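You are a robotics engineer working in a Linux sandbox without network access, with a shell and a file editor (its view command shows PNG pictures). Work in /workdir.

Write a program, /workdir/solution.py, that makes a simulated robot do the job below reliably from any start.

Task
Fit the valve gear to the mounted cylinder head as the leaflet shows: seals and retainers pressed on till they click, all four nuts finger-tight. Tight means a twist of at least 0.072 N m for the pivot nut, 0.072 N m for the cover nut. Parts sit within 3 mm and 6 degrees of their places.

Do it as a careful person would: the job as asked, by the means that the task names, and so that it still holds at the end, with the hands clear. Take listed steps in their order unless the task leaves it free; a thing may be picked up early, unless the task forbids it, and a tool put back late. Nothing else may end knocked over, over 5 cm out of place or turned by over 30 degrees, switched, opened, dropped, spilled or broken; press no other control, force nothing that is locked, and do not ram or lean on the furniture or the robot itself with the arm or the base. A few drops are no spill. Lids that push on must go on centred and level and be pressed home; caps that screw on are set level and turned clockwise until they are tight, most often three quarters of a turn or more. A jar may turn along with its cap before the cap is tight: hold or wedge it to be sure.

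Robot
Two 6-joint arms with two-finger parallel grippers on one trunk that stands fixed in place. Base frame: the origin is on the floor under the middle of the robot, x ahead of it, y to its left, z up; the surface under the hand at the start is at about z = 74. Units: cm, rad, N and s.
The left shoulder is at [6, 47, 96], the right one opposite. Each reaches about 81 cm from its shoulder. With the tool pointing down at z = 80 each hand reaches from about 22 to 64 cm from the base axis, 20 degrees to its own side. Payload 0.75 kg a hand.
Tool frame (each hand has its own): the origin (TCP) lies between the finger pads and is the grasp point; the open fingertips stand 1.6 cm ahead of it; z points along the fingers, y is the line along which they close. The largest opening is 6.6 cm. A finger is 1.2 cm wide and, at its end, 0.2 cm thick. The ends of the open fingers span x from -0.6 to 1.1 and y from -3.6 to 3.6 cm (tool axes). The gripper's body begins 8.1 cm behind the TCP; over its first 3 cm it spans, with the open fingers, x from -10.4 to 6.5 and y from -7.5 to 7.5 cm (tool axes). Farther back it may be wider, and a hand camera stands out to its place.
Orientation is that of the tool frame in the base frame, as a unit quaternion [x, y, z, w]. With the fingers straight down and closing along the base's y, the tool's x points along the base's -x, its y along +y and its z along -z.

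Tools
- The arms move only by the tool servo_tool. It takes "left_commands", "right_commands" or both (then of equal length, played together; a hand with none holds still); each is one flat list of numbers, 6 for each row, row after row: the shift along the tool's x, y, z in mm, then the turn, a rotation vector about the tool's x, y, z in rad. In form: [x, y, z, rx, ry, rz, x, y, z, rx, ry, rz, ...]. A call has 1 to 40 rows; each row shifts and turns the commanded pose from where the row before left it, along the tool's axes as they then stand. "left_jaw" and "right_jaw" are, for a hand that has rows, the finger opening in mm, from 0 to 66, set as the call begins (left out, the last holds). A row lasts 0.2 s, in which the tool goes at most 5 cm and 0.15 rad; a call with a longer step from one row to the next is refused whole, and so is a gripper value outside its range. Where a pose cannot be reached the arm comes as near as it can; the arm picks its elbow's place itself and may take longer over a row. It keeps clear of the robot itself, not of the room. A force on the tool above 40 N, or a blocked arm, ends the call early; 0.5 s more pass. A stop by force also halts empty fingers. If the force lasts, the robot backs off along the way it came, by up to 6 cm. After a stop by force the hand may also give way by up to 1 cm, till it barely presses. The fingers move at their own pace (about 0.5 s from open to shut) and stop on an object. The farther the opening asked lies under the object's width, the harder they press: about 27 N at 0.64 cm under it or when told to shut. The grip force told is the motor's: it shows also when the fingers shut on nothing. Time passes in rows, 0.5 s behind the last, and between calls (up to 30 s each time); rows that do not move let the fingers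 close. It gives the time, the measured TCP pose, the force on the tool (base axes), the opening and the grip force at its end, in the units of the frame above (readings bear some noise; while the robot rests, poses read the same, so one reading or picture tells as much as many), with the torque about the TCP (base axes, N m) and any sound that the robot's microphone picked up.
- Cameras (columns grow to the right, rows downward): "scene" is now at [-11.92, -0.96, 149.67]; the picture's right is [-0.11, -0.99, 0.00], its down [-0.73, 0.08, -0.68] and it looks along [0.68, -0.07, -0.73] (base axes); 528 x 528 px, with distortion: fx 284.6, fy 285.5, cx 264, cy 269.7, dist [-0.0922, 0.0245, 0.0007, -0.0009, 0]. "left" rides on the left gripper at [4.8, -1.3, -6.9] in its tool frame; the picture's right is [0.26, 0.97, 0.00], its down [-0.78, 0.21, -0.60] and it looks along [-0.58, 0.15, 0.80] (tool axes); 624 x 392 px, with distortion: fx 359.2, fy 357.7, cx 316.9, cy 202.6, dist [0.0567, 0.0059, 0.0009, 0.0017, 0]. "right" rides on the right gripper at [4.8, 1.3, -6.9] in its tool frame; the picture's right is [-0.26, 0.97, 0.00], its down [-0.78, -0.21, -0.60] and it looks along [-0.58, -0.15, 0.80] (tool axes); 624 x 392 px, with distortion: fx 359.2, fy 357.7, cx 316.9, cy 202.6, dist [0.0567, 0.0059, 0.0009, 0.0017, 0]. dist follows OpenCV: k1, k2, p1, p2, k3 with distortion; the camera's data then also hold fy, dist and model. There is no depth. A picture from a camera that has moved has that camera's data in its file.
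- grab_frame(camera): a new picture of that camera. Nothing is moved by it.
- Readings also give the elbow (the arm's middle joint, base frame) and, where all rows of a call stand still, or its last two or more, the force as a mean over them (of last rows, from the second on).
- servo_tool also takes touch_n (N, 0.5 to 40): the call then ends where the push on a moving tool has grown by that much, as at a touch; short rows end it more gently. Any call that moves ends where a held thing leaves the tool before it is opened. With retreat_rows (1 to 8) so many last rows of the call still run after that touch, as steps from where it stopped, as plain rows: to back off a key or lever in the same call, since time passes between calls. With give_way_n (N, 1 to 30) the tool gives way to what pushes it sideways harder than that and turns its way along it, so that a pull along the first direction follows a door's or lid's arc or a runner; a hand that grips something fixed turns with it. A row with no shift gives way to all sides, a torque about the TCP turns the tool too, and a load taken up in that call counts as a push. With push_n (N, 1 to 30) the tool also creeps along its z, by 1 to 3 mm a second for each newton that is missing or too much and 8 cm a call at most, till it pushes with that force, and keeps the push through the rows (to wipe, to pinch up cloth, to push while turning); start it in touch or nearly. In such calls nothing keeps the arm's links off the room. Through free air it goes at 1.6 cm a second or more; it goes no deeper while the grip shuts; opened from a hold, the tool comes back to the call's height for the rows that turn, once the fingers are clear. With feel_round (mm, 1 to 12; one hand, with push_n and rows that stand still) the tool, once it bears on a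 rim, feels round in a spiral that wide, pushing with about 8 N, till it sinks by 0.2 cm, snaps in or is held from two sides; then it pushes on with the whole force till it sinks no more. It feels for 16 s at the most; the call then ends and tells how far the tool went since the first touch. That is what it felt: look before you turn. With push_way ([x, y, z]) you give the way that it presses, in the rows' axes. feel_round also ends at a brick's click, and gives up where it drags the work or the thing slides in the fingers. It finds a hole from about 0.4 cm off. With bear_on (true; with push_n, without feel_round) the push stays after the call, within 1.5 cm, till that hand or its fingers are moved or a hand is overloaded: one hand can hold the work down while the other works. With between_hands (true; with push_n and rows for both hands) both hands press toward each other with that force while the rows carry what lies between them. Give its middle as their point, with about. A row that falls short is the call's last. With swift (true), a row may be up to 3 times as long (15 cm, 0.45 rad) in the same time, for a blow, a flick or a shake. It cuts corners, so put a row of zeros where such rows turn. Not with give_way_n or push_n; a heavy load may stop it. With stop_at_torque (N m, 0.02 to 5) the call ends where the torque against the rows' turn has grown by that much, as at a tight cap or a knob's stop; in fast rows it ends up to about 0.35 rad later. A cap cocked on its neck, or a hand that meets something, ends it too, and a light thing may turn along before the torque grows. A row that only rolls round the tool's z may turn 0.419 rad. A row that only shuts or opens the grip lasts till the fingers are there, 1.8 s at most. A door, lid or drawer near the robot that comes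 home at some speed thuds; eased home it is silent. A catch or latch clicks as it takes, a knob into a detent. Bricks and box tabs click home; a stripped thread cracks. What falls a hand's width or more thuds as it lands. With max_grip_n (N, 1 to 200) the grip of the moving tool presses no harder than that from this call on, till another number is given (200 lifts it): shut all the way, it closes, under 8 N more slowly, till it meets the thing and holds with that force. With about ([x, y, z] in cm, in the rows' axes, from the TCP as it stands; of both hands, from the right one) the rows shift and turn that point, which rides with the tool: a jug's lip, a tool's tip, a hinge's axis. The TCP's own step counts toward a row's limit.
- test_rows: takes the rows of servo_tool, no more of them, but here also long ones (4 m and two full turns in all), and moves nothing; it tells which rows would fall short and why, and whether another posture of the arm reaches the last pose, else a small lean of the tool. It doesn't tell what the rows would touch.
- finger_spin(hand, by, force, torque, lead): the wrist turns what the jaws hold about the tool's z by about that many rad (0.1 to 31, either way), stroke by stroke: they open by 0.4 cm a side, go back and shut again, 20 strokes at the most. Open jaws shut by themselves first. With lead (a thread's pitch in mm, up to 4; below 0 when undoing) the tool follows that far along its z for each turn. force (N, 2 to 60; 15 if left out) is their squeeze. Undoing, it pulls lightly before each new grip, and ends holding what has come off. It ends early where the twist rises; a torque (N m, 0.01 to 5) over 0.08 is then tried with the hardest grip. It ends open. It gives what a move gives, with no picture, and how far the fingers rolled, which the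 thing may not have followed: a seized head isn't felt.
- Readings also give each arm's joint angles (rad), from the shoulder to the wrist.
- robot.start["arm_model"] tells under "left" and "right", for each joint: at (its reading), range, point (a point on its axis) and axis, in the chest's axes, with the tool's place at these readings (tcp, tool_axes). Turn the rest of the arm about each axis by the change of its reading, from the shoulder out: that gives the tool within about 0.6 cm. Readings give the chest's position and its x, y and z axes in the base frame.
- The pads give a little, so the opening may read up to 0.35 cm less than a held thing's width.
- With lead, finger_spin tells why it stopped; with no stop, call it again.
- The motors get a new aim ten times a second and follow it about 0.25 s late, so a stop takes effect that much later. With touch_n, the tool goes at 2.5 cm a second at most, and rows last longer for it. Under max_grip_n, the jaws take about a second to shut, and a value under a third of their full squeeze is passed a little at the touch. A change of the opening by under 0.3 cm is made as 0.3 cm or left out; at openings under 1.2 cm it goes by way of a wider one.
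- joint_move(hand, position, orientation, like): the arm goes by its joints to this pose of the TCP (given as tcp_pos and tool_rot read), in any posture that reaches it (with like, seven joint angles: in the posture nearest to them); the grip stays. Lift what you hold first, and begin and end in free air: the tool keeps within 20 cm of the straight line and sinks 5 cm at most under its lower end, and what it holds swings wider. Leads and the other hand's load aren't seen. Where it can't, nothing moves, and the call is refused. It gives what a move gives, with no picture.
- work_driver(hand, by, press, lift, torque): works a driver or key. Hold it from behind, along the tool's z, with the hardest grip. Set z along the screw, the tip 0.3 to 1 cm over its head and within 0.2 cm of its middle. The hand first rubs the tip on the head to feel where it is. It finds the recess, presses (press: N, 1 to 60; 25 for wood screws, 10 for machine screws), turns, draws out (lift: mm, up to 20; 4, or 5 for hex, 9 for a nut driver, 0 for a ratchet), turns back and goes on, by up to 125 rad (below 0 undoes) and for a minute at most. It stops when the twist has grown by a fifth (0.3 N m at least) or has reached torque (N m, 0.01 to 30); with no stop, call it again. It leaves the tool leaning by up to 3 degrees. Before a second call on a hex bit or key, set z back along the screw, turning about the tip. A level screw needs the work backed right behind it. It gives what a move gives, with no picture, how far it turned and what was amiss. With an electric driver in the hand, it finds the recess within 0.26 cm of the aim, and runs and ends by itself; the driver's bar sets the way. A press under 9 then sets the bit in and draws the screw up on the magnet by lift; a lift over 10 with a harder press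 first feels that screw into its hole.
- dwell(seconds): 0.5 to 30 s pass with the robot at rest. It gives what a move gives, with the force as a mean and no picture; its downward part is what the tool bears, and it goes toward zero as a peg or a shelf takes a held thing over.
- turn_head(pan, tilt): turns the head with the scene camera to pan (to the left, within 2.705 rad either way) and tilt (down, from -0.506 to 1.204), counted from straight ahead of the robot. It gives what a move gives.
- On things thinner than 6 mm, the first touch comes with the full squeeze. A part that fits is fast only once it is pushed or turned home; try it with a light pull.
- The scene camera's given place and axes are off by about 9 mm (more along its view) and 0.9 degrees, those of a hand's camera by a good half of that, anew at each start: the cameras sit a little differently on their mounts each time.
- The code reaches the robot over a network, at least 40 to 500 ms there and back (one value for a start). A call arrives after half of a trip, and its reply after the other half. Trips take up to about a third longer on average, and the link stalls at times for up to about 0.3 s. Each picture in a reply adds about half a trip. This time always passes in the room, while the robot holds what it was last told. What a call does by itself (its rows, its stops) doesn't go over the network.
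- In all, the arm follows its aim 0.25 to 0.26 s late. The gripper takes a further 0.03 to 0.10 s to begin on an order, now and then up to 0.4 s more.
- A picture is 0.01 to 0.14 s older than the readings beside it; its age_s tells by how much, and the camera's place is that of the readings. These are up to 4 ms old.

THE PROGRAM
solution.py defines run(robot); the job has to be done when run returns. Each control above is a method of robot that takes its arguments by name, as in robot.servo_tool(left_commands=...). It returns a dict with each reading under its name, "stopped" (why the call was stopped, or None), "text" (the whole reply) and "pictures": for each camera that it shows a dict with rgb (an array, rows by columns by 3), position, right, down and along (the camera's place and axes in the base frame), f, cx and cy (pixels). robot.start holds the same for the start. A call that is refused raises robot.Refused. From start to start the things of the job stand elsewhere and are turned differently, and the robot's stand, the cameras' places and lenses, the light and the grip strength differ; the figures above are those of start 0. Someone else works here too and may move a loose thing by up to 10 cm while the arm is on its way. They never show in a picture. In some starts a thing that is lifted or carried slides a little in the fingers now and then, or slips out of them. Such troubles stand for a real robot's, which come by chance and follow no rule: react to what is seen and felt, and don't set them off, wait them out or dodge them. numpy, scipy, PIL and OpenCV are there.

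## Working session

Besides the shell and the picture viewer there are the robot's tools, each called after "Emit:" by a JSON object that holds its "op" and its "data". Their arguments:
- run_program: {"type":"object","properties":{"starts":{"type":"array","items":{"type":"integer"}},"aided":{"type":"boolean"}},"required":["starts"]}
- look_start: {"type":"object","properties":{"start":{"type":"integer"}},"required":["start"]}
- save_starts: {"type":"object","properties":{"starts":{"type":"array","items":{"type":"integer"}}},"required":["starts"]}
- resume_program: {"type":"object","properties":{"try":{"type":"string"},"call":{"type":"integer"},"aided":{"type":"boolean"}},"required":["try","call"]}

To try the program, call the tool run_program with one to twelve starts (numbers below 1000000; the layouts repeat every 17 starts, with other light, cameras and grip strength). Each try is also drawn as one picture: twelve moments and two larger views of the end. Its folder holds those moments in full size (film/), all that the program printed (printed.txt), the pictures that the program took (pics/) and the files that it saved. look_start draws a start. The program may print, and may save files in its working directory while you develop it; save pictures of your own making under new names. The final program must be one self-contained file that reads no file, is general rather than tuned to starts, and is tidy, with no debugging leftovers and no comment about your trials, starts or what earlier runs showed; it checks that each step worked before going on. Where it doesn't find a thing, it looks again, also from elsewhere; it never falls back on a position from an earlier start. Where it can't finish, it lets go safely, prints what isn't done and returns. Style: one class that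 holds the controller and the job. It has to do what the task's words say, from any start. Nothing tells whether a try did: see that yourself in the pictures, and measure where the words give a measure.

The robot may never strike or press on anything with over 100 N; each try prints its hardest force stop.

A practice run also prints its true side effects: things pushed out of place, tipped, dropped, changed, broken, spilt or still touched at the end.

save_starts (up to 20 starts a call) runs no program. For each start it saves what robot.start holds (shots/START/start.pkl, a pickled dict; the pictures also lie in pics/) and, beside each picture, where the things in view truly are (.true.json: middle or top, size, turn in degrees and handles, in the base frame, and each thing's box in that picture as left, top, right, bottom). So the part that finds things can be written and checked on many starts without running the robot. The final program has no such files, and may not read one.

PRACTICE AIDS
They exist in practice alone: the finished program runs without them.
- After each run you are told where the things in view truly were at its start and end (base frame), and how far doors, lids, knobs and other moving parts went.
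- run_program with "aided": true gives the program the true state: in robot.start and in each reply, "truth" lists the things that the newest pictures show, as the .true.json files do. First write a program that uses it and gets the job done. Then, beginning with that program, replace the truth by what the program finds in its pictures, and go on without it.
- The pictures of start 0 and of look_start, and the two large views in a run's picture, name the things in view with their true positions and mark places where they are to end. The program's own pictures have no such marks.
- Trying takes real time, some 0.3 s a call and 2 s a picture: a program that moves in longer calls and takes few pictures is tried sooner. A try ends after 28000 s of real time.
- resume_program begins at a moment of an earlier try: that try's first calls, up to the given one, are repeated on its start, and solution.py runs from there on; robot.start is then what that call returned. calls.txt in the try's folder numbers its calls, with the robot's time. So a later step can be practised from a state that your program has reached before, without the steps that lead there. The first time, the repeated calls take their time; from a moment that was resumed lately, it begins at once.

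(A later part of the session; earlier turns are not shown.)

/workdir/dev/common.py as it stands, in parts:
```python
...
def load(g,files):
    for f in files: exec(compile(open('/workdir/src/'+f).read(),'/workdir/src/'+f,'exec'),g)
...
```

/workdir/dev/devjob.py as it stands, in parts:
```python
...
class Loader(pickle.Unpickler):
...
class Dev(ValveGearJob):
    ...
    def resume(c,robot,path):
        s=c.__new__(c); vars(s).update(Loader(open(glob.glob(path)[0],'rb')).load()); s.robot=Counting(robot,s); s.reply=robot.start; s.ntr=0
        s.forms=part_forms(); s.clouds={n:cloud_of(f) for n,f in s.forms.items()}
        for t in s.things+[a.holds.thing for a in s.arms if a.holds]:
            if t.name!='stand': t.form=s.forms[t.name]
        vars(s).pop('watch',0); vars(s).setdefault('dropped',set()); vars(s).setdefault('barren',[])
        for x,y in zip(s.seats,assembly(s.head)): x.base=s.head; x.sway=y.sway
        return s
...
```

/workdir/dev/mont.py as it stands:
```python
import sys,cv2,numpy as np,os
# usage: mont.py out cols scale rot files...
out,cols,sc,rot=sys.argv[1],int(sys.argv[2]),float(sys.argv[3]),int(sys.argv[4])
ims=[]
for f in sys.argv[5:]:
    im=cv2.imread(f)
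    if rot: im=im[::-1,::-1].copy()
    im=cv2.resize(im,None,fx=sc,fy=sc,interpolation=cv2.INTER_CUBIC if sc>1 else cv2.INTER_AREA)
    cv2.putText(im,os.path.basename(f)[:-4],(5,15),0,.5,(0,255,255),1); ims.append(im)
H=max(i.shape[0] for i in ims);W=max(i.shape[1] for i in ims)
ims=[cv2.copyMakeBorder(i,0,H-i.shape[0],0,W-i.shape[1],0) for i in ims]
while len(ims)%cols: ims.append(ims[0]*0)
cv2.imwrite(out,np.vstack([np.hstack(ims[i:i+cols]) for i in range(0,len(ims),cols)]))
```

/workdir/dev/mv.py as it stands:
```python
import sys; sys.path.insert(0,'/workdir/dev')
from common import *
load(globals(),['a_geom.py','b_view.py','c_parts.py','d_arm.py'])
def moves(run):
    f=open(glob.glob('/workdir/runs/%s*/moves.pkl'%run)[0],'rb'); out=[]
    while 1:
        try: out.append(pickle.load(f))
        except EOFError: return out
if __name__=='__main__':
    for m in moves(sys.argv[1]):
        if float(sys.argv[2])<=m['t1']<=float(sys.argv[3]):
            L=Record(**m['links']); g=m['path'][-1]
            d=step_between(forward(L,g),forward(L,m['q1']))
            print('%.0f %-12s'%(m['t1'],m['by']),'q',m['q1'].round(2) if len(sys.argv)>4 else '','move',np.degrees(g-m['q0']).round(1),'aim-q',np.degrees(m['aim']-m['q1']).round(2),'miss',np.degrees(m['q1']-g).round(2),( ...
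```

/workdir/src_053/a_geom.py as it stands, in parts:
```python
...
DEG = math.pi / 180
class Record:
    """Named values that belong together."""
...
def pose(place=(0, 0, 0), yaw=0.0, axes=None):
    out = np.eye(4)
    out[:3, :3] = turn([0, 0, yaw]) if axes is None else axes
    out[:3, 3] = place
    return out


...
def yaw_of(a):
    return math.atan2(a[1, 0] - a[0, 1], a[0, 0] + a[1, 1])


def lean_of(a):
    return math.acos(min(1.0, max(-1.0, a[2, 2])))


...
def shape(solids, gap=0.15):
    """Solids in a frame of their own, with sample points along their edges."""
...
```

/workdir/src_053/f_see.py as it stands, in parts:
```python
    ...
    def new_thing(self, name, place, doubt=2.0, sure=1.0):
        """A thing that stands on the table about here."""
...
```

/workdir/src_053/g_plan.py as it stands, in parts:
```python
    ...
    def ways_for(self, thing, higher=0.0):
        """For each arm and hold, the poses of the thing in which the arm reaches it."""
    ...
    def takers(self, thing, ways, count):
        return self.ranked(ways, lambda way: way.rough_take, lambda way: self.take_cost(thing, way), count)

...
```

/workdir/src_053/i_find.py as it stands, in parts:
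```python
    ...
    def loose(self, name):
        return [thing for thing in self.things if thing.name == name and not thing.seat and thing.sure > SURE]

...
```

```bash
cd /workdir && awk '/CHECKPOINT 07/{f=1} f' runs/053_start127/log.txt | grep -v "finds\|shove option\|head score\|  v[0-9]* rod\|swung\|stand score\|explored" | cut -c1-170 | head -100
```

```text
685 #333 CHECKPOINT 07 call 333
685 #333 SHOVE rocker [59.22 -1.23] [ 2.93 -2.94  0.  ] right rod 60.0 False
685 #333   before TRUE [-18.7 -14.9   0. ] yaw -35 tilt 0
720 #336    lean 0.82 36.34 0.48 TRUE [-9.5 20.   0.4] yaw 0 tilt 0
720 #336   v77 cover score 0.70 len 261 sur 1.3 mm [-1.7 -0.1 -1.9] deg [0.1 0.3 0.6]
720 #336 TROUBLE the rod lies otherwise than it seemed from afar
720 #336 CHECKPOINT t01 call 336
722 #337 SHOVE rocker [59.22 -1.23] [ 2.93 -2.94  0.  ] right rod 65.0 True
722 #337   before TRUE [-18.7 -14.9   0. ] yaw -35 tilt 0
753 #339    lean 0.79 52.44 0.2 TRUE [-9.5 20.   0.4] yaw 0 tilt 0
753 #339   v78 cover score 0.69 len 256 sur 0.7 mm [ 1.   0.7 -0.9] deg [ 0.2 -0.1 -0.7]
753 #339 TROUBLE the rod lies otherwise than it seemed from afar
753 #339 CHECKPOINT t02 call 339
755 #340 SHOVE rocker [59.22 -1.23] [ 2.93 -2.94  0.  ] right rod 60.0 False
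755 #340   before TRUE [-18.7 -14.9   0. ] yaw -35 tilt 0
784 #342    lean 0.73 41.97 1.39 TRUE [-9.5 20.   0.4] yaw 0 tilt 0
784 #342   v79 cover score 0.71 len 262 sur 1.1 mm [ 1.3  1.4 -1.4] deg [0.3 0.  0.2]
784 #342 TROUBLE the rod lies otherwise than it seemed from afar
784 #342 CHECKPOINT t03 call 342
786 #343 SHOVE rocker [59.22 -1.23] [ 1.58 -3.84  0.  ] right rod 70.0 False
786 #343   before TRUE [-18.7 -14.9   0. ] yaw -35 tilt 0
813 #345    lean 0.92 41.95 1.4 TRUE [-9.5 20.   0.4] yaw 0 tilt 0
813 #345   v80 cover score 0.74 len 184 sur 0.5 mm [ 0.7 -0.1 -0.2] deg [ 0.2 -0.  -0. ]
816 #347    lean 0.86 38.77 0.18 TRUE [-9.5 20.   0.4] yaw 0 tilt 0
823 #352 gripped rod 0.46 28.1
836 #355   v82 rocker score 0.00 len 0 sur 0.0 mm [0. 0. 0.] deg [0. 0. 0.]
836 #355 WATCH 0.41 0.15
840 #358     crossed 0.79 0.75 86.18 [ 0.92  1.9   1.32  1.67 -0.68  0.24]
888 #375   after TRUE [ 9.  -3.1  0. ] yaw 71 tilt 0 expected [10.17 -5.75]
888 #375 SHOVE rocker [59.28 -1.3 ] [ 2.93 -2.94  0.  ] right rod 66.35 False
888 #375   before TRUE [ 9.  -3.1  0. ] yaw 71 tilt 0
907 #377   v89 rocker score 0.00 len 0 sur 0.0 mm [0. 0. 0.] deg [0. 0. 0.]
907 #377 WATCH 0.41 0.16
911 #380     crossed 0.81 0.89 61.97 [ 1.02  2.54 -0.26  1.16 -0.35  0.23]
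941 #392   after TRUE [11.6 -5.2  0. ] yaw 83 tilt 0 expected [11.54 -5.48]
941 #392 SHOVE rocker [61.79 -3.43] [-2.45 -1.01  0.  ] right rod 67.07 False
941 #392   before TRUE [11.6 -5.2  0. ] yaw 83 tilt 0
954 #394   v95 rocker score 0.00 len 0 sur 0.0 mm [0. 0. 0.] deg [0. 0. 0.]
954 #394 WATCH 0.41 0.13
959 #397     crossed 0.88 0.59 95.01 [-2.23 -4.    0.66 -3.03  1.65 -0.14]
987 #408   after TRUE [ 9.6 -5.6  0. ] yaw 71 tilt 0 expected [ 9.36 -5.89]
987 #408 SHOVE rocker [59.91 -3.84] [1.02 2.45 0.  ] right rod 69.23 False
987 #408   before TRUE [ 9.6 -5.6  0. ] yaw 71 tilt 0
1011 #411   v99 rocker score 0.00 len 0 sur 0.0 mm [0. 0. 0.] deg [0. 0. 0.]
1011 #411 WATCH 0.41 0.13
1016 #414     crossed 0.76 0.84 56.05 [ 0.34  3.38  0.4   2.1  -0.19  0.2 ]
1041 #423   after TRUE [10.2 -3.9  0. ] yaw 72 tilt 0 expected [10.4  -3.78]
1060 #428 WATCH 0.41 0.12
1064 #431     crossed 0.87 0.68 108.66 [ 1.95  0.95 -0.2   0.47 -1.23  0.27]
1069 #435     over 3.40 mm [-0.1  1.9] z 3.57 deg [ 0.1  0.2 -0.2] F [ 0.  1. -3.] w 0.49
1098 #442     crossed 0.85 0.7 109.56 [ 2.05  1.78 -0.12  0.99 -1.19  0.41]
1098 #442     past mm [4.  3.4] z 3.36 deg [ 1.8 -0.8  0. ] F [2. 5. 3.] w 0.49 TRUE [-9.2 20.2  3.4] yaw -4 tilt 2
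1101 #445     crossed 0.86 0.68 109.01 [ 1.74  1.31 -0.71  0.67 -0.98  0.29]
1107 #448     over 3.40 mm [0.  0.8] z 3.83 deg [ 0.1  0.  -0.2] F [ 2.  5. -4.] w 0.49
1136 #455     crossed 0.85 0.72 103.91 [ 1.27  1.01 -0.03  0.61 -0.79  0.26]
1136 #455     past mm [0.3 0.9] z 3.09 deg [-0.1  0.1  0.2] F [ 1.  4. -3.] w 0.49 TRUE [-9.4 20.1  3.3] yaw -6 tilt 0
1138 #458     crossed 0.89 0.67 108.83 [ 1.77  1.16 -1.77  0.87 -1.36  0.22]
1144 #462     over 3.40 mm [ 1.8 -2.4] z 3.63 deg [-0.1 -0.1 -0.3] F [-1. -1.  1.] w 0.49
1172 #469     crossed 0.85 0.69 101.68 [ 1.47  1.09 -0.22  0.38 -0.57  0.25]
1172 #469     past mm [ 0.3 -0.4] z 2.82 deg [0.3 0.3 0.3] F [ 2.  5. -4.] w 0.49 TRUE [-9.4 19.9  3.2] yaw -7 tilt 0
1175 #470     down mm [1.4 2. ] z 2.06 deg [ 0.6 -0.2  0.1] F [-2. -7.  3.] w 0.49
1177 #471     down mm [1.8 2.7] z 1.48 deg [ 0.5 -0.  -0.3] F [-1. -6.  2.] w 0.49
1179 #472     down mm [1.8 2.7] z 1.24 deg [ 0.7 -0.1 -0.3] F [ 2.  5. -2.] w 0.49
1179 #474     crossed 0.88 0.74 80.33 [-2.24 -1.51  0.21 -0.96  1.4  -0.14]
1184 #476 PLAN rod [40.83 25.75] left t30 A c2.0 at[0.2 0.1] h-180>0 
1205 #479    lean 0.71 67.22 0.33 TRUE [-9.5 24.   0.4] yaw 0 tilt 0
1205 #479   v119 cover score 0.00 len 0 sur 0.0 mm [0. 0. 0.] deg [0. 0. 0.]
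1207 #481    lean 0.69 102.32 0.16 TRUE [-9.5 24.   0.4] yaw 0 tilt 0
1213 #486 gripped rod 0.46 28.0
1225 #490 WATCH 0.32 0.11
1230 #493     crossed 0.68 0.86 72.67 [ 3.1   0.54 -0.28  0.39 -1.92  0.84]
1235 #497     over 9.50 mm [ 1.6 -0.3] z 10.1 deg [-0.2 -0.2 -0. ] F [-6.  9. -1.] w 0.49
1238 #501     crossed 0.74 0.87 61.09 [ 2.8   0.42 -0.62  0.19 -0.99  0.51]
1238 #501     past mm [0.4 0.5] z 8.48 deg [0.3 0.4 0.6] F [ 2. -2.  3.] w 0.49 TRUE [3.  2.2 8.7] yaw -172 tilt 0
1243 #504     over 8.40 mm [ 0.9 -0. ] z 8.63 deg [ 0.1 -0.1 -0.1] F [ 11. -11.   2.] w 0.49
1252 #508     crossed 0.73 0.82 51.45 [ 2.94  0.36  0.22  0.19 -1.78  0.35]
1252 #508     past mm [-0.4  1.7] z 7.5 deg [-0.2 -0.9  0.3] F [-5.  4.  1.] w 0.49 TRUE [2.8 2.4 7.6] yaw -174 tilt 1
1255 #509     down mm [-0.  -0.6] z 6.53 deg [0.2 0.  0.1] F [-9. 11. -2.] w 0.49
1257 #510     down mm [-0.3  0.4] z 5.59 deg [ 0.1  0.1 -0.1] F [  9. -11.  -0.] w 0.49
1259 #511     down mm [-1.2  0.9] z 4.2 deg [-0.   0.2 -0. ] F [ 4. -4.  2.] w 0.49
1261 #512     down mm [-1.4  0.8] z 3.04 deg [ 0.1  0.1 -0.4] F [0. 2. 2.] w 0.49
1262 #513     down mm [ 0.3 -1. ] z 2.53 deg [-0.   0.1 -0.3] F [-5.  4.  0.] w 0.49
1271 #518 INSPECT v128 rod score 0.71 sure 0.76 len 15 seat 0.76 other 0.64 [2.81 2.17 1.52] yaw -30 tilt 0 True TRUE [3.  2.1 1.6] yaw -174 tilt 0
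1271 #518 DONE rod TRUE [3.  2.1 1.6] yaw -174 tilt 0
1271 #518 CHECKPOINT 08 call 518
1271 #518 PLAN rod [40.79 21.75] left t30 A c2.7 at[0.2 0.1] h170>-60 
1292 #520    lean 0.61 66.83 3.36 TRUE [-9.3 20.2  0.4] yaw -10 tilt 4
1292 #520   v129 cover score 0.00 len 0 sur 0.0 mm [0. 0. 0.] deg [0. 0. 0.]
1294 #522    lean 0.61 102.3 2.58 TRUE [-9.3 20.2  0.4] yaw -10 tilt 4
1301 #527 gripped rod 0.43 27.7
1312 #531 WATCH 0.32 0.11
1316 #534     crossed 0.8 0.7 68.72 [-1.16  1.09  1.51 -0.94 -0.92 -0.87]
1324 #538     over 9.50 mm [ 1.7 -2.9] z 9.71 deg [-0.5 -0.3  1.2] F [-2.  2.  0.] w 0.49
1329 #542     crossed 0.77 0.69 62.36 [-0.98  0.99  0.87  0.13  0.16 -0.31]
1329 #542     past mm [-0.5 -1.6] z 9.22 deg [-0.8  0.1 -1.1] F [ 9. -8.  1.] w 0.49 TRUE [ 2.8 -2.3  9.3] yaw 114 tilt 1
1332 #545     crossed 0.78 0.72 67.98 [-1.74  1.72 -0.29  0.92  0.83  0.1 ]
1338 #549     over 9.50 mm [ 2.6 -3.9] z 9.55 deg [-1.7 -0.2  0.2] F [-9.  8. -1.] w 0.49
1349 #553     crossed 0.76 0.69 66.01 [ 0.82 -0.7   1.71 -1.01 -1.23 -0.28]
1349 #553     past mm [  9.6 -12.9] z 9.23 deg [-6.3 -4.6 -0.8] F [ 5. -5. -1.] w 0.49 TRUE [ 3.4 -2.9  9.3] yaw 115 tilt 8
1353 #556     crossed 0.77 0.73 69.48 [-0.22  0.2  -0.71  0.59  0.43 -0.47]
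```

```bash
cd /workdir && awk '/CHECKPOINT 07/{f=1} f' runs/053_start127/log.txt | grep -v "finds\|shove option\|head score\|  v[0-9]* rod\|swung\|stand score\|explored\|crossed" | cut -c1-170 | sed -n 88,135p; cat /tmp/w10.py
```

```text
1400 #575     down mm [-0.9  0.1] z 0.55 deg [-0.  -0.1 -0.2] F [ 1. -1.  2.] w 0.49
1404 #578 PLAN rod [40.8  21.78] left t35 B c4.2 at[0.3 0.1] h150>-70 
1428 #581    lean 0.66 28.65 0.24 TRUE [-9.5 20.   0.4] yaw -17 tilt 0
1428 #581   v148 cover score 0.60 len 172 sur 1.2 mm [ 0.7  0.4 -0.2] deg [ 0.6  0.1 -1. ]
1430 #583    lean 0.74 30.89 0.28 TRUE [-9.5 20.   0.4] yaw -17 tilt 0
1435 #587 gripped rod 0.49 28.2
1447 #591 WATCH 0.38 0.16
1458 #598     over 9.50 mm [-1.2  1.7] z 9.71 deg [ 0.3  0.3 -0. ] F [-10.  10.  -3.] w 0.49
1462 #602     past mm [-0.3 -2.1] z 9.34 deg [ 0.1  0.7 -1.1] F [ 3. -4. 10.] w 0.49 TRUE [ 2.9 -2.1  9.5] yaw 123 tilt 4
1471 #609     over 9.50 mm [0.  0.3] z 9.8 deg [ 0.1  0.1 -0. ] F [ 4. -4. -2.] w 0.49
1480 #613     past mm [  0.6 -11.4] z 8.77 deg [-5.2 -1.  -3.4] F [ 3. -3. -2.] w 0.49 TRUE [ 2.9 -2.2  8.9] yaw 128 tilt 1
1489 #618     over 9.50 mm [0.2 0.1] z 9.71 deg [ 0.1 -0.2 -0.3] F [-2.  4.  0.] w 0.49
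1499 #622     past mm [-1.4  8.9] z 9.52 deg [5.5 1.4 0. ] F [ 8. -8.  9.] w 0.49 TRUE [ 2.9 -1.7  9.6] yaw 134 tilt 8
1508 #628     over 9.50 mm [0.  0.1] z 9.73 deg [ 0.  -0.1  0.1] F [-6.  6. -0.] w 0.49
1518 #632     past mm [ 1.3 -1.2] z 9.24 deg [-1.  -0.1 -0. ] F [-8.  6. -3.] w 0.49 TRUE [ 3.  -2.2  9.2] yaw 137 tilt 0
1526 #639     over 9.50 mm [-2.3  0.4] z 9.67 deg [0.  0.1 0. ] F [-6.  6. -1.] w 0.49
1537 #643     past mm [-0.8 -3.4] z 8.1 deg [-1.5 -1.5 -2.6] F [ 6. -4. -2.] w 0.49 TRUE [ 2.7 -2.3  8.3] yaw 137 tilt 2
1543 #647     over 8.40 mm [-0.4 -0.3] z 8.7 deg [-0.   0.1 -0.1] F [ 2. -2. -2.] w 0.49
1553 #651     past mm [ 0.9 -1.8] z 7.81 deg [ 0.  -0.1 -0.1] F [ 8. -8. -2.] w 0.49 TRUE [ 3.  -2.3  8. ] yaw 139 tilt 1
1556 #652     down mm [ 0.4 -0. ] z 6.94 deg [ 0.1 -0.2  0. ] F [10. -8.  0.] w 0.49
1558 #653     down mm [-0.9  1.4] z 5.44 deg [0.6 0.2 0.1] F [ 2. -2.  2.] w 0.49
1560 #654     down mm [-1.   1.4] z 3.92 deg [0.6 0.3 0.1] F [ 3. -1.  2.] w 0.49
1562 #655     down mm [-0.6  1.9] z 2.39 deg [0.5 0.1 0.1] F [ 4. -4.  3.] w 0.49
1572 #660 INSPECT v173 rod score 0.71 sure 0.76 len 32 seat 0.76 other 0.64 [ 2.78 -2.21  1.78] yaw -100 tilt 1 True TRUE [ 2.9 -2.1  1.6] yaw 135 tilt 2
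1572 #660 DONE rod TRUE [ 2.9 -2.1  1.6] yaw 135 tilt 2
1572 #660 CHECKPOINT 09 call 660
1572 #660 PLAN rocker [60.49 -2.26] right t40 A c8.4 at[-1.8  0. ] h72>-45 STAGE [35.04 -4.97]
1576 #662   v174 rocker score 0.68 len 107 sur 1.5 mm [-0.1  2.4 -1.7] deg [ 0.4 -0.7  0.8]
1576 #662   v174 gasket score 0.00 len 0 sur 0.0 mm [0. 0. 0.] deg [0. 0. 0.]
1579 #664   v175 rocker score 0.69 len 112 sur 0.8 mm [-0.4  0.2 -0.1] deg [-0.1 -0.3 -0.6]
1584 #668 gripped rocker 0.0 21.8
1585 #669 TROUBLE the fingers missed the rocker
1585 #669 CHECKPOINT t05 call 669
1619 #679    examined rocker [60.98 -0.33 74.5 ] [61.01 -0.27 74.5 ] 1.02 0.0 TRUE [10.8 -2.1  0. ] yaw 58 tilt 0
1619 #679 PLAN rocker [ 31.48 -13.09] left t25 A c2.8 at[0. 0.] h-36>0 
1631 #682   v179 rocker score 0.72 len 137 sur 1.7 mm [ 0.9 -0.5 -0.2] deg [-1.5 -0.5  1. ]
1634 #684   v180 rocker score 0.71 len 187 sur 1.4 mm [ 0.4 -0.4  0.2] deg [-0.7  0.2  0.5]
1639 #688 gripped rocker 1.59 28.3
1644 #691   v181 rocker score 0.62 len 165 sur 2.8 mm [0.5 0.3 0.9] deg [ 0.4 -0.8  2.5]
1646 #693   v182 rocker score 0.75 len 164 sur 1.0 mm [ 0.4 -0.1 -0.3] deg [-0.1 -0.3  0.8]
1648 #694     over 14.00 mm [-0.  -0.3] z 14.39 deg [0.3 0.1 0.2] F [  9. -10.  -0.] w 1.59
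1652 #697   v183 rocker score 0.76 len 164 sur 0.5 mm [ 0.2 -0.1 -0. ] deg [-0.5 -0.6  0.1]
1652 #697     past mm [0.7 0.5] z 13.44 deg [-0.6 -0.8  0.2] F [ 2. -2.  2.] w 1.59 TRUE [ 0.4  2.3 13.6] yaw 0 tilt 1
1654 #698     down mm [ 0.7 -0. ] z 12.56 deg [-0.1 -0.2  0.1] F [-1.  3.  0.] w 1.59
1655 #699     down mm [0.5 0.3] z 12.08 deg [-0.1 -0.  -0.1] F [ 4. -4.  2.] w 1.59
1662 #703 INSPECT v184 rocker score 0.68 sure 0.73 len 110 seat 0.73 other 0.48 [ 0.38  2.19 12.05] yaw 1 tilt 2 True TRUE [ 0.4  2.2 12.1] yaw 0 tilt 0
1662 #703 DONE rocker TRUE [ 0.4  2.2 12.1] yaw 0 tilt 0
1662 #703 CHECKPOINT 10 call 703
import os; os.environ['OMP_NUM_THREADS']='1'
import sys; sys.path.insert(0,'/workdir/dev'); exec(open('/workdir/dev/devjob.py').read())
os.chdir('/tmp')
J=Dev.resume(Record(start={'clock':0}),'/workdir/runs/050_start93/ck_S.pkl'); J.note=lambda *a:0
thing=max(J.loose('rocker'),key=lambda t:t.pose[0,3]); print(yaw_of(thing.pose)/DEG)
J.things=[t for t in J.things if t is not thing and t.name not in('seal','spring','retainer','plate')]
G=grips_of
def grips_of(name):
    if name!='rocker': return G(name)
    return [(0,0,.22,w+s*DEG,1.7,0) for w in(0,math.pi) for s in (0,-15,15)]+[(-1.8,0,.22,0,1.05,1),(-2.5,0,.22,0,1.05,2)]
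for yaw in (71,88):
  for x,y in ((59.2,-1.3),(60.8,-2.1),(61.7,-3.2),(60,-4),(61,-5),(62,-6),(60,-7)):
    t=J.new_thing('rocker',pose([x,y,74],yaw*DEG)); ways=[w for w in J.ways_for(t) if w.hold.span==w.hold.width]
    best={}
    for c,w in J.takers(t,ways,40): best.setdefault((w.arm.name[0],w.hold.kind[0],round(w.hold.kind[2]/DEG)),(round(c,1),round(180-lean_of(w.hold.place)/DEG)))
    print(yaw,x,y,best)
```

```bash
cd /workdir && cat > /tmp/mq.py <<'E'
import sys; sys.path.insert(0,'/workdir/dev')
exec(open('/workdir/dev/devjob.py').read())
def moves(run):
    f=open('/workdir/runs/%s/moves.pkl'%run,'rb'); out=[]
    while 1:
        try: out.append(Loader(f).load())
        except EOFError: return out
run=sys.argv[1]; t0,t1=map(float,sys.argv[2:4])
for m in moves(run):
    if t0<m['t0']<t1: print('%.0f'%m['t0'],m['arm'],m['by'],len(m['path']),'goal',np.degrees(m['path'][-1]).round(1),'got-goal',np.degrees(m['q1']-m['path'][-1]).round(1),'aim-goal',np.degrees(m['aim']-m['path'][-1]).round(1),m['ok'])
print(np.degrees(m['links']['limits']).T)
E
python3 /tmp/mq.py 053_start127 1462 1500; python3 dev/mont.py /tmp/a.png 2 0.8 0 runs/053_start127/v174.jpg runs/053_start127/v175.jpg; python3 /tmp/mv.py 053_start127 09 1572 1590 | tail -n +2
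```

```text
1464 left pass_gate 1 goal [ -40.7   45.3   50.1  -17.    54.2 -148.9] got-goal [ 0.  -0.1  0.6 -0.2 -0.2  0.3] aim-goal [-0.  -3.5  0.8 -0.3 -0.7 -0.2] True
1468 left settle 1 goal [ -40.7   45.3   50.2  -17.    54.1 -148.8] got-goal [ 0.   0.2 -0.  -0.2  0.2  0.3] aim-goal [-0.  -0.8 -0.4  0.  -0.2 -0.2] True
1469 left settle 1 goal [ -40.7   45.3   50.2  -17.    54.1 -148.8] got-goal [ 0.   0.2 -0.3  0.3  0.3 -0.4] aim-goal [-0.  -3.5  0.2  0.  -0.7 -0.2] True
1470 left settle 1 goal [ -40.7   45.3   50.2  -17.    54.1 -148.8] got-goal [ 0.   0.1 -0.3 -0.   0.3 -0. ] aim-goal [-0.  -3.5  0.7 -0.3 -0.7  0. ] True
1471 left pass_gate 32 goal [ -40.7   45.5   51.   -17.2   53.2 -148.5] got-goal [-0.   0.2  0.4 -0.2  0.2  0.3] aim-goal [-0.  -1.   0.7  0.  -0.7  0. ] True
1479 left pass_gate 1 goal [ -40.7   45.6   51.4  -17.3   52.7 -148.3] got-goal [-0.   0.1  0.   0.   0.2  0. ] aim-goal [ 0.2 -3.5  0.2  0.  -0.7 -0.2] True
1480 left lift_over 2 goal [ -40.7   45.3   49.6  -16.8   55.  -149.1] got-goal [ 0.   0.1  0.  -0.3 -0.1  0.3] aim-goal [ 0.2 -3.5 -0.4  0.  -0.2 -0.2] True
1484 left pass_gate 2 goal [ -43.1   49.    40.7   -6.1   63.3 -161.8] got-goal [ 0.1 -0.2  0.8 -0.1 -0.6  0.4] aim-goal [-0.  -0.9 -0.4  0.1 -0.2 -0.2] True
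1489 left settle 1 goal [ -43.1   49.    40.9   -6.1   63.2 -161.8] got-goal [ 0.  -0.2  0.6  0.  -0.4  0.4] aim-goal [-0.  -0.8 -0.5  0.1 -0.1 -0.3] True
1489 left pass_gate 32 goal [ -43.1   49.    41.9   -6.2   62.1 -161.6] got-goal [ 0.   0.1 -0.5 -0.   0.3 -0.3] aim-goal [ 0.1 -0.8  0.7  0.1 -0.6 -0.3] True
1497 left pass_gate 1 goal [ -43.1   49.    42.4   -6.2   61.6 -161.6] got-goal [ 0.  -0.3 -0.2 -0.1 -0.1  0.1] aim-goal [ 0.1 -2.2  0.7 -0.  -0.6 -0.1] True
1499 left lift_over 1 goal [ -43.1   48.7   41.2   -6.2   62.5 -161.6] got-goal [ 0.   0.2 -1.5 -0.   0.9  0.3] aim-goal [ 0.1 -2.2 -0.5  0.1 -0.1 -0.3] True
[[-175. -104.    2. -175. -105. -175.]
 [ 175.   70.  178.  175.  126.  175.]]
1572 right travel 24 goal [58.72 -7.63 79.56] 72 40 got [58.82 -7.7  79.42] 72 40 True
1576 right pick 6 goal [59.84 -3.94 75.75] 73 40 got [60.05 -3.95 75.71] 72 40 True
1579 right pick 1 goal [59.81 -3.93 74.85] 72 40 got [59.65 -4.07 74.58] 72 40 True
1580 right settle 1 goal [59.81 -3.93 74.45] 72 40 got [59.76 -3.9  74.53] 72 40 True
1587 right recover 6 goal [59.2  -5.77 79.42] 72 40 got [59.21 -5.68 79.22] 73 40 True
1589 right travel 91 goal [43.15 -7.11 89.99] 35 0 got [43.18 -6.93 90.19] 16 1 True
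```

View /tmp/a.png

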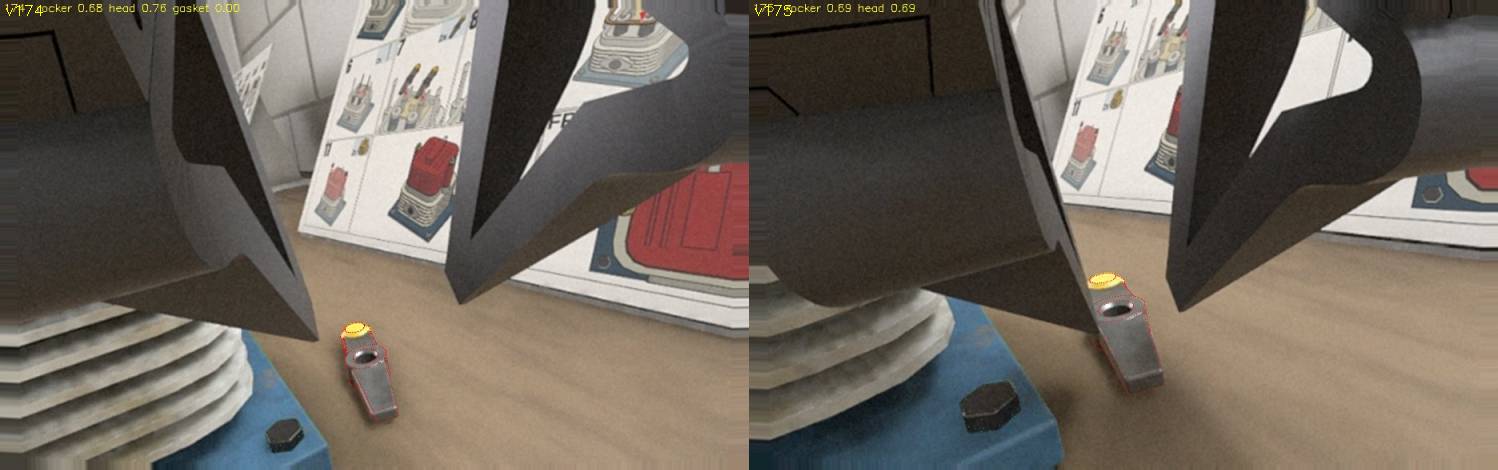

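```bash
cd /workdir && awk '$1>=1447 && $1<=1520' runs/053_start127/log.txt | grep -v "head score" | cut -c1-150; grep -h "at\[-1.8" -A8 runs/05[0-2]*/log.txt | grep "PLAN\|gripped"
```

```text
1447 #591 WATCH 0.38 0.16
1452 #594   v152 rod score 0.78 len 24 sur 0.5 mm [-0.5  0.   0. ] deg [-0.   0.2  0.1]
1452 #594     swung score 0.78 len 24 [-0.5  0.   0. ] [-0.   0.2  0.1]
1452 #594   v151 rod score 0.73 len 100 sur 0.9 mm [ 0.4 -2.   0.7] deg [-1.1 -0.5 -0.4]
1452 #594     swung score 0.74 len 105 [ 0.4 -6.1  0.9] [-2.9 -0.5 -0.8]
1452 #594     crossed 0.83 0.74 105.97 [ 0.49 -5.01  0.41 -2.72 -0.34 -1.02]
1458 #598     over 9.50 mm [-1.2  1.7] z 9.71 deg [ 0.3  0.3 -0. ] F [-10.  10.  -3.] w 0.49
1462 #602   v154 rod score 0.72 len 24 sur 1.0 mm [-1.1  1.9 -0. ] deg [1.3 0.8 0.1]
1462 #602     swung score 0.86 len 25 [-3.1  7.3  0.6] [4.2 1.9 0.2]
1462 #602   v153 rod score 0.72 len 96 sur 0.9 mm [ 1.4 -0.9  0.1] deg [-0.6 -0.9 -0.8]
1462 #602     swung score 0.75 len 102 [ 1.3 -6.4 -2. ] [-3.1 -0.9 -1.2]
1462 #602     crossed 0.72 0.75 102.29 [ 1.3  -6.04 -2.19 -3.2  -0.85 -1.47]
1462 #602     past mm [-0.3 -2.1] z 9.34 deg [ 0.1  0.7 -1.1] F [ 3. -4. 10.] w 0.49 TRUE [ 2.9 -2.1  9.5] yaw 123 tilt 4
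1464 #605   v156 rod score 0.70 len 24 sur 0.6 mm [-0.5  1.   0.1] deg [0.6 0.3 0. ]
1464 #605     swung score 0.83 len 24 [-1.9  4.9  1.1] [2.6 1.1 0.1]
1464 #605   v155 rod score 0.73 len 99 sur 1.5 mm [ 1.9 -1.7  0.9] deg [-1.  -1.1 -1.3]
1464 #605     swung score 0.73 len 99 [ 1.9 -1.7  0.9] [-1.  -1.1 -1.3]
1464 #605     crossed 0.84 0.73 99.31 [ 1.97 -0.03  0.33 -0.11 -0.98 -1.82]
1471 #609     over 9.50 mm [0.  0.3] z 9.8 deg [ 0.1  0.1 -0. ] F [ 4. -4. -2.] w 0.49
1480 #613   v158 rod score 0.85 len 24 sur 0.7 mm [ 0.3 -1.9 -0. ] deg [-1.3 -0.2  0.1]
1480 #613     swung score 0.85 len 24 [ 0.3 -1.9 -0. ] [-1.3 -0.2  0.1]
1480 #613   v157 rod score 0.74 len 94 sur 1.3 mm [ 1.  -2.3  0.8] deg [-1.2 -0.7 -1.3]
1480 #613     swung score 0.73 len 109 [ 1.  -9.9 -0.5] [-4.1 -0.9 -2.4]
1480 #613     crossed 0.45 0.73 109.91 [  1.01 -10.23  -0.53  -4.32  -0.93  -3.21]
1480 #613     past mm [  0.6 -11.4] z 8.77 deg [-5.2 -1.  -3.4] F [ 3. -3. -2.] w 0.49 TRUE [ 2.9 -2.2  8.9] yaw 128 tilt 1
1484 #616   v160 rod score 0.70 len 30 sur 3.3 mm [ 0.3 -5.2  0.6] deg [-3.8 -0.1 -0.4]
1484 #616   v160 rod score 0.81 len 25 sur 2.6 mm [-5.1  8.1 -0.1] deg [3.3 3.  0.9]
1484 #616     swung score 0.81 len 25 [-5.1  8.1 -0.1] [3.3 3.  0.9]
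1484 #616   v159 rod score 0.74 len 102 sur 2.7 mm [ 5.1 -1.2 -0.2] deg [-0.9 -3.  -1.6]
1484 #616     swung score 0.78 len 112 [ 5.1 -6.4 -0.1] [-2.9 -3.1 -2.7]
1484 #616     crossed 0.72 0.78 112.23 [ 5.06 -8.66  0.85 -4.72 -3.07 -3.68]
1489 #618     over 9.50 mm [0.2 0.1] z 9.71 deg [ 0.1 -0.2 -0.3] F [-2.  4.  0.] w 0.49
1499 #622   v162 rod score 0.68 len 26 sur 0.9 mm [-1.6  1.7  0. ] deg [1.2 1.1 0.1]
1499 #622     swung score 0.91 len 24 [-6.2 10.6  1.4] [5.9 3.6 0.5]
1499 #622   v161 rod score 0.73 len 102 sur 1.6 mm [ 3.3 -2.7  0.5] deg [-1.8 -1.8 -0.6]
1499 #622     swung score 0.73 len 102 [ 3.3 -2.7  0.5] [-1.8 -1.8 -0.6]
1499 #622     crossed 0.92 0.73 102.26 [ 3.27  0.33 -0.36  0.1  -1.78 -0.48]
1499 #622     past mm [-1.4  8.9] z 9.52 deg [5.5 1.4 0. ] F [ 8. -8.  9.] w 0.49 TRUE [ 2.9 -1.7  9.6] yaw 134 tilt 8
1502 #625   v164 rod score 0.90 len 25 sur 0.9 mm [-1.1  1.2  0.2] deg [0.7 0.6 0. ]
1502 #625     swung score 0.90 len 25 [-1.1  1.2  0.2] [0.7 0.6 0. ]
1502 #625   v163 rod score 0.75 len 103 sur 1.2 mm [1.1 0.  1. ] deg [-0.1 -0.7 -1.1]
1502 #625     swung score 0.75 len 103 [1.1 0.  1. ] [-0.1 -0.7 -1.1]
1502 #625     crossed 0.92 0.75 103.83 [ 1.18  0.71  0.8   0.31 -0.54 -1.6 ]
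1508 #628     over 9.50 mm [0.  0.1] z 9.73 deg [ 0.  -0.1  0.1] F [-6.  6. -0.] w 0.49
1518 #632   v166 rod score 0.89 len 24 sur 0.8 mm [-0.5 -0.8  0. ] deg [-0.6  0.4 -0.1]
1518 #632     swung score 0.89 len 24 [-0.5 -0.8  0. ] [-0.6  0.4 -0.1]
1518 #632   v165 rod score 0.64 len 96 sur 0.5 mm [ 0.9 -0.8  0.3] deg [-0.5 -0.6  0.1]
1518 #632     swung score 0.64 len 96 [ 0.9 -0.8  0.3] [-0.5 -0.6  0.1]
1518 #632     crossed 0.91 0.64 96.74 [ 0.91  0.08  0.25  0.   -0.53  0.1 ]
1518 #632     past mm [ 1.3 -1.2] z 9.24 deg [-1.  -0.1 -0. ] F [-8.  6. -3.] w 0.49 TRUE [ 3.  -2.2  9.2] yaw 137 tilt 0
```

```bash
cd /workdir && cat > /tmp/crop.py <<'E'
import sys,cv2,numpy as np
out=sys.argv[1]; ims=[]
for a in sys.argv[2:]:
    f,x0,y0,x1,y1,sc=a.split(','); im=cv2.imread(f)[int(y0):int(y1),int(x0):int(x1)]; ims.append(cv2.resize(im,None,fx=float(sc),fy=float(sc),interpolation=cv2.INTER_CUBIC))
H=max(i.shape[0] for i in ims); cv2.imwrite(out,np.hstack([cv2.copyMakeBorder(i,0,H-i.shape[0],0,4,0) for i in ims]))
E
python3 dev/mont.py /tmp/a.png 2 0.9 0 runs/053_start127/v157.jpg runs/053_start127/v158.jpg
```

```text
(no output)
```

View /tmp/a.png

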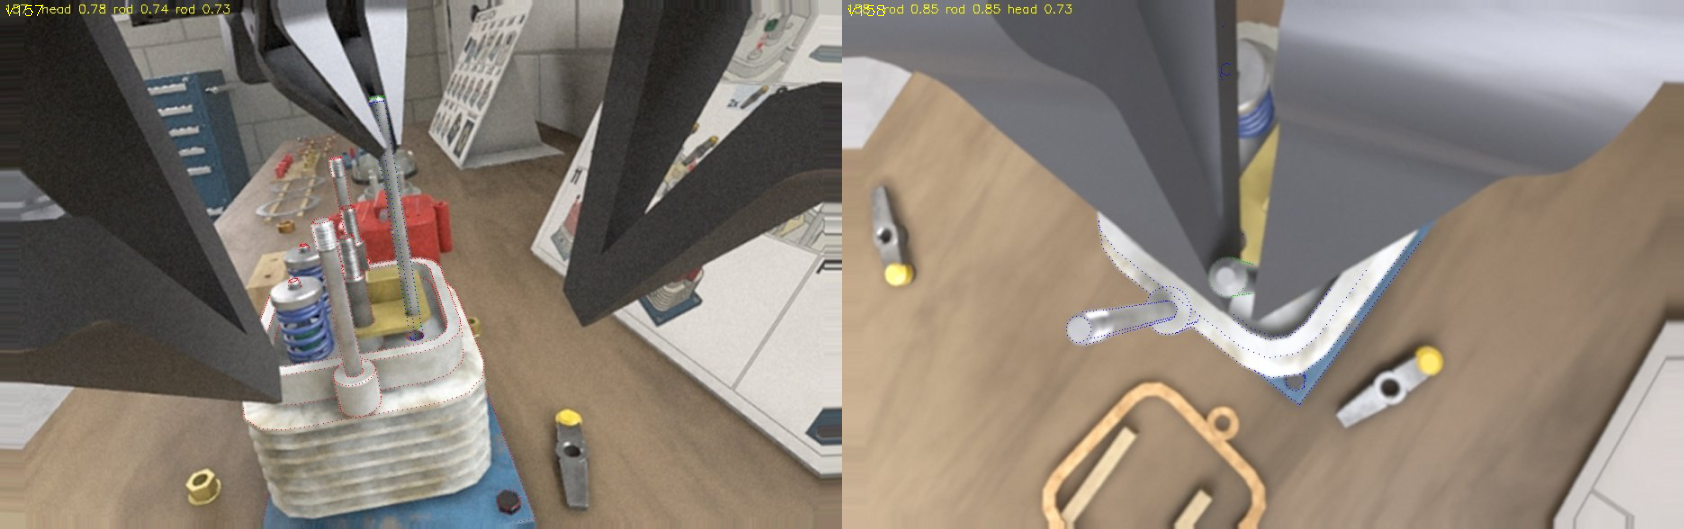

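```bash
cd /workdir && cat > /tmp/w11.py <<'E'
import os; os.environ['OMP_NUM_THREADS']='1'
import sys; sys.path.insert(0,'/workdir/dev'); exec(open('/workdir/dev/devjob.py').read())
os.chdir('/tmp')
J=Dev.resume(Record(start={'clock':0}),'/workdir/runs/053_start127/ck_07.pkl'); J.note=lambda *a:0
print(J.head.pose[:2,3],yaw_of(J.head.pose)/DEG,[(t.name,t.pose[:2,3].round(1).tolist()) for t in J.things if not t.seat])
thing=max(J.loose('rocker'),key=lambda t:t.pose[0,3]); print(yaw_of(thing.pose)/DEG)
J.things=[t for t in J.things if t is not thing]
G=grips_of
def grips_of(name):
    if name!='rocker': return G(name)
    return [(0,0,.22,w+s*DEG,1.7,0) for w in(0,math.pi) for s in (0,-15,15,-30,30)]+[(-1.8,0,.22,0,1.05,1)]
for yaw in (71,):
  for x,y in ((59.2,-1.3),(60.4,-2.2),(61.7,-3.2),(60,-4),(61,-5),(62,-6),(60,-6),(59,-7),(59,-5)):
    t=J.new_thing('rocker',pose([x,y,74],yaw*DEG)); ways=J.ways_for(t)
    best={}
    for c,w in J.takers(t,ways,30): best.setdefault((w.arm.name[0],w.hold.kind[0],round(w.hold.kind[2]/DEG)),(round(float(c),1),round(180-lean_of(w.hold.place)/DEG)))
    print(yaw,x,y,best)
E
python3 /tmp/w11.py
```

```text
[50.28  1.71] -0.1705123219111032 [('head', [50.3, 1.7]), ('leaflet', [80.1, 5.7]), ('cover nut', [58.0, 11.7]), ('pivot nut', [39.1, 10.9]), ('stand', [41.0, 23.7]), ('rod', [41.0, 25.7]), ('cover', [53.1, 29.9]), ('rod', [41.0, 21.7]), ('rocker', [31.4, -13.1]), ('pivot nut', [27.0, -23.4]), ('gasket', [55.2, -14.5]), ('sticks', [53.3, -18.8]), ('cover nut', [40.2, 0.2]), ('rocker', [59.2, -1.2])]
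71.96467403643804
71 59.2 -1.3 {}
71 60.4 -2.2 {('r', -1.8, 0): (3.3, 35)}
71 61.7 -3.2 {('r', -1.8, 0): (2.6, 40), ('r', 0, -15): (4.9, 50)}
71 60 -4 {('r', -1.8, 0): (2.3, 35), ('r', 0, 0): (2.5, 40)}
71 61 -5 {('r', 0, 0): (1.4, 40), ('r', 0, -15): (1.5, 35), ('r', -1.8, 0): (1.9, 35)}
71 62 -6 {('r', 0, -15): (0.8, 35), ('r', -1.8, 0): (2.2, 35), ('r', 0, 0): (3.4, 45)}
71 60 -6 {('r', 0, 0): (0.8, 35), ('r', 0, -15): (1.2, 35), ('r', -1.8, 0): (2.3, 30)}
71 59 -7 {('r', 0, 0): (1.1, 30), ('r', 0, -15): (1.2, 30), ('r', 0, 15): (1.7, 40)}
71 59 -5 {('r', -1.8, 0): (2.9, 30)}
```

```bash
cd /workdir && for d in runs/047* runs/053*; do n=$(grep -c "over 3.40" $d/log.txt); [ $n -gt 0 ] && { echo "== $d L$((${d##*start}%17))"; grep "over 3.40" -B14 $d/log.txt | grep "WATCH" | tr '\n' ';'; echo; grep "over 3.40" -A12 $d/log.txt | grep " past mm" | cut -c1-130; }; done
```

```text
== runs/047_start86 L1

1005 #380     past mm [-6.5 -5. ] z 2.55 deg [-2.2  2.8  0.1] F [-4. -0. -1.] w 0.47 TRUE [-9.5 24.   2.6] yaw -4 tilt 0
== runs/047_start88 L3

889 #411     past mm [5.8 0.4] z 3.44 deg [-1.2 -2.2  0.5] F [-8.  3. 13.] w 0.48 TRUE [-9.3 24.   3.4] yaw 0 tilt 7
910 #419     past mm [-2.1 -0.3] z 3.44 deg [-1.   1.8  0.7] F [-11.   3.  12.] w 0.48 TRUE [-8.9 24.1  3.4] yaw 0 tilt 10
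934 #429     past mm [ 1.2 -0.8] z 3.43 deg [-0.7  0.8  0.1] F [-8.  1. 15.] w 0.48 TRUE [-9.2 24.1  3.4] yaw 0 tilt 9
956 #438     past mm [2.2 1.4] z 3.4 deg [-0.7  0.3 -0. ] F [-10.   3.  12.] w 0.48 TRUE [-9.3 23.9  3.4] yaw -1 tilt 7
979 #448     past mm [0.8 0.3] z 3.43 deg [-0.3  0.   0.1] F [ 3.  0. 20.] w 0.48 TRUE [-9.2 24.   3.4] yaw -1 tilt 6
1002 #458     past mm [ 1.8 -1.3] z 3.4 deg [-0.9 -0.5 -0.3] F [-10.   3.  13.] w 0.48 TRUE [-9.3 24.1  3.4] yaw -1 tilt 4
1026 #468     past mm [3.  2.4] z 3.42 deg [-0.3 -0.4 -0. ] F [-1. -0. 18.] w 0.48 TRUE [-9.5 23.8  3.4] yaw -1 tilt 4
1046 #475     past mm [ 2.2 -2.2] z 3.37 deg [-0.7 -1.  -0.2] F [-8.  3. 13.] w 0.48 TRUE [-9.3 24.2  3.4] yaw -1 tilt 4
1075 #492     past mm [10.5 -0.3] z 3.31 deg [ 0.3 -4.8  0. ] F [-8.  3. 11.] w 0.48 TRUE [-9.5 24.1  3.4] yaw -2 tilt 5
1098 #501     past mm [ 4.  -1.2] z 3.23 deg [-0.6 -1.8  0.4] F [-9.  4. 11.] w 0.48 TRUE [-9.2 24.1  3.4] yaw -3 tilt 7
1120 #510     past mm [ 4.2 -1.6] z 3.1 deg [-0.4 -1.5  0.1] F [-1.  1. 19.] w 0.48 TRUE [-9.2 24.2  3.4] yaw -3 tilt 8
1140 #518     past mm [ 4.2 -0.4] z 3.05 deg [-0.1 -1.5  0.3] F [-0.  1. 16.] w 0.48 TRUE [-9.2 24.1  3.4] yaw -3 tilt 9
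1161 #526     past mm [ 4.4 -2.3] z 3.04 deg [-0.9 -2.   0.1] F [-1.  1. 15.] w 0.48 TRUE [-9.2 24.2  3.4] yaw -3 tilt 8
1184 #536     past mm [ 4.9 -2.1] z 2.94 deg [-0.5 -1.1  0.3] F [-1.  1. 15.] w 0.48 TRUE [-9.3 24.3  3.4] yaw -3 tilt 9
1205 #544     past mm [ 3.5 -0.2] z 3.01 deg [-1.  -0.7 -0. ] F [-5.  2. 12.] w 0.48 TRUE [-9.3 24.   3.4] yaw -4 tilt 9
1227 #554     past mm [ 1.9 -1.5] z 2.86 deg [-0.6 -0.   0.1] F [ 0.  1. 14.] w 0.48 TRUE [-9.2 24.2  3.4] yaw -3 tilt 9
== runs/047_start89 L4

900 #306     past mm [-0.2  5.3] z 3.23 deg [0.7 0.1 0.2] F [-2.  2. 14.] w 0.47 TRUE [-9.1 19.5  3.3] yaw -13 tilt 10
925 #316     past mm [0.5 0.5] z 3.19 deg [-1.5 -0.2  0.3] F [ 1. -0. 16.] w 0.47 TRUE [-9.1 19.3  3.3] yaw -13 tilt 11
948 #325     past mm [1.  2.1] z 3.2 deg [-0.1 -0.4  0.1] F [ 1.  1. 15.] w 0.47 TRUE [-9.  19.2  3.3] yaw -14 tilt 12
970 #332     past mm [1.4 2.2] z 3.16 deg [-1.2 -0.4 -0.2] F [-1.  3. 13.] w 0.47 TRUE [-9.  19.4  3.3] yaw -14 tilt 12
993 #341     past mm [-2.7  3.8] z 3.26 deg [1.4 0.9 0.3] F [ 2. -2. 16.] w 0.47 TRUE [-9.2 19.3  3.4] yaw -13 tilt 10
1017 #350     past mm [0.4 1.3] z 3.13 deg [-1.1  0.4 -0.1] F [ 0.  1. 17.] w 0.47 TRUE [-9.  19.2  3.3] yaw -14 tilt 13
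1039 #357     past mm [0.5 2.7] z 3.03 deg [-1.3 -0.7  0.2] F [-7.  6. 10.] w 0.47 TRUE [-9.1 19.5  3.3] yaw -14 tilt 13
1061 #364     past mm [-0.6  1.8] z 2.98 deg [-0.4 -0.2 -0.1] F [-7.  6. 11.] w 0.47 TRUE [-9.2 19.3  3.3] yaw -14 tilt 13
1091 #379     past mm [-0.4  0.8] z 2.82 deg [ 0.1  0.2 -0.2] F [-5.  4.  5.] w 0.47 TRUE [-9.2 19.3  3.3] yaw -14 tilt 13
1299 #437     past mm [ 0.1 -0.5] z 3.23 deg [-0.1  0.4 -0.2] F [-6.  5.  7.] w 0.47 TRUE [-9.4 19.9  3.4] yaw -11 tilt 2
1321 #446     past mm [ 0.4 -0.8] z 2.68 deg [ 0.1  0.3 -0.4] F [-3.  2. -3.] w 0.47 TRUE [-9.4 19.9  2.8] yaw -11 tilt 0
== runs/047_start92 L7

799 #366     past mm [1.1 0.8] z 2.28 deg [ 1.7 -1.2  0.1] F [ 2.  4. -4.] w 0.48 TRUE [-9.6 19.9  2.5] yaw -2 tilt 3
== runs/053_start116 L14
989 #376 WATCH 0.34 0.12;1174 #429 WATCH 0.34 0.13;1399 #515 WATCH 0.34 0.11;
1017 #388     past mm [0.7 1. ] z 2.29 deg [ 2.1 -1.5 -0.3] F [-1. -4. -3.] w 0.46 TRUE [-9.6 19.9  2.3] yaw -2 tilt 2
1202 #440     past mm [0.6 0.9] z 2.51 deg [ 0.2 -0.3  0. ] F [ 0.  2. -5.] w 0.46 TRUE [-9.4 20.1  3.2] yaw -4 tilt 1
1432 #528     past mm [0.3 0.6] z 2.38 deg [ 0.4 -0.3  0.7] F [-5. -7. -0.] w 0.46 TRUE [-9.5 20.1  2.3] yaw -2 tilt 0
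== runs/053_start117 L15
853 #331 WATCH 0.34 inf;
877 #340     past mm [-1.5 -0.4] z 3.17 deg [-0.3  0.7  0.3] F [-4. -1. 13.] w 0.46 TRUE [-9.1 24.4  3.4] yaw 1 tilt 6
899 #347     past mm [ 2.7 -0.6] z 3.07 deg [ 0.2 -1.8  0. ] F [-2.  1. 15.] w 0.49 TRUE [-9.2 24.5  3.4] yaw 0 tilt 5
923 #355     past mm [ 3.1 -0.1] z 2.97 deg [ 0.3 -1.8  0.4] F [-0.  0. 16.] w 0.49 TRUE [-9.3 24.4  3.4] yaw -1 tilt 3
946 #362     past mm [5.3 2.5] z 2.93 deg [ 0.8 -2.7  0. ] F [-1.  0. 15.] w 0.49 TRUE [-9.4 24.2  3.4] yaw -2 tilt 3
968 #369     past mm [3.  0.7] z 2.89 deg [ 0.2 -1.9  0.1] F [-1.  2. 13.] w 0.46 TRUE [-9.3 24.3  3.4] yaw -2 tilt 3
== runs/053_start120 L1
940 #397 WATCH 0.3 inf;
961 #405     past mm [0.7 3.7] z 3.07 deg [ 0.9 -0.2 -0. ] F [ 2.  0. 18.] w 0.46 TRUE [-9.3 24.3  3.4] yaw -10 tilt 2
982 #413     past mm [2.7 2.2] z 2.95 deg [ 1.  -0.4 -0.5] F [ 2. -1. 15.] w 0.46 TRUE [-9.5 24.   3.4] yaw -10 tilt 3
1005 #422     past mm [-1.7  2.8] z 2.84 deg [ 0.1  0.4 -0.1] F [ 2.  1. 15.] w 0.46 TRUE [-9.9 24.2  3.4] yaw -10 tilt 5
== runs/053_start123 L4
821 #286 WATCH 0.33 0.14;1088 #368 WATCH 0.33 0.14;
848 #296     past mm [-0. -0.] z 2.61 deg [-0.4 -0.1 -0.2] F [ 2. -3. -2.] w 0.48 TRUE [-9.5 20.   2.6] yaw -10 tilt 0
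1117 #379     past mm [ 0.3 -0.7] z 2.57 deg [-0.8 -0.3 -0.3] F [ 0.  1. -4.] w 0.48 TRUE [-9.5 20.   2.6] yaw -14 tilt 1
== runs/053_start127 L8
1060 #428 WATCH 0.41 0.12;1371 #563 WATCH 0.32 0.12;
1098 #442     past mm [4.  3.4] z 3.36 deg [ 1.8 -0.8  0. ] F [2. 5. 3.] w 0.49 TRUE [-9.2 20.2  3.4] yaw -4 tilt 2
1136 #455     past mm [0.3 0.9] z 3.09 deg [-0.1  0.1  0.2] F [ 1.  4. -3.] w 0.49 TRUE [-9.4 20.1  3.3] yaw -6 tilt 0
1172 #469     past mm [ 0.3 -0.4] z 2.82 deg [0.3 0.3 0.3] F [ 2.  5. -4.] w 0.49 TRUE [-9.4 19.9  3.2] yaw -7 tilt 0
1395 #573     past mm [ 0.6 -0.5] z 2.64 deg [-0.1 -1.  -0.2] F [-8.  4.  1.] w 0.49 TRUE [-9.5 20.   2.5] yaw -17 tilt 1
```

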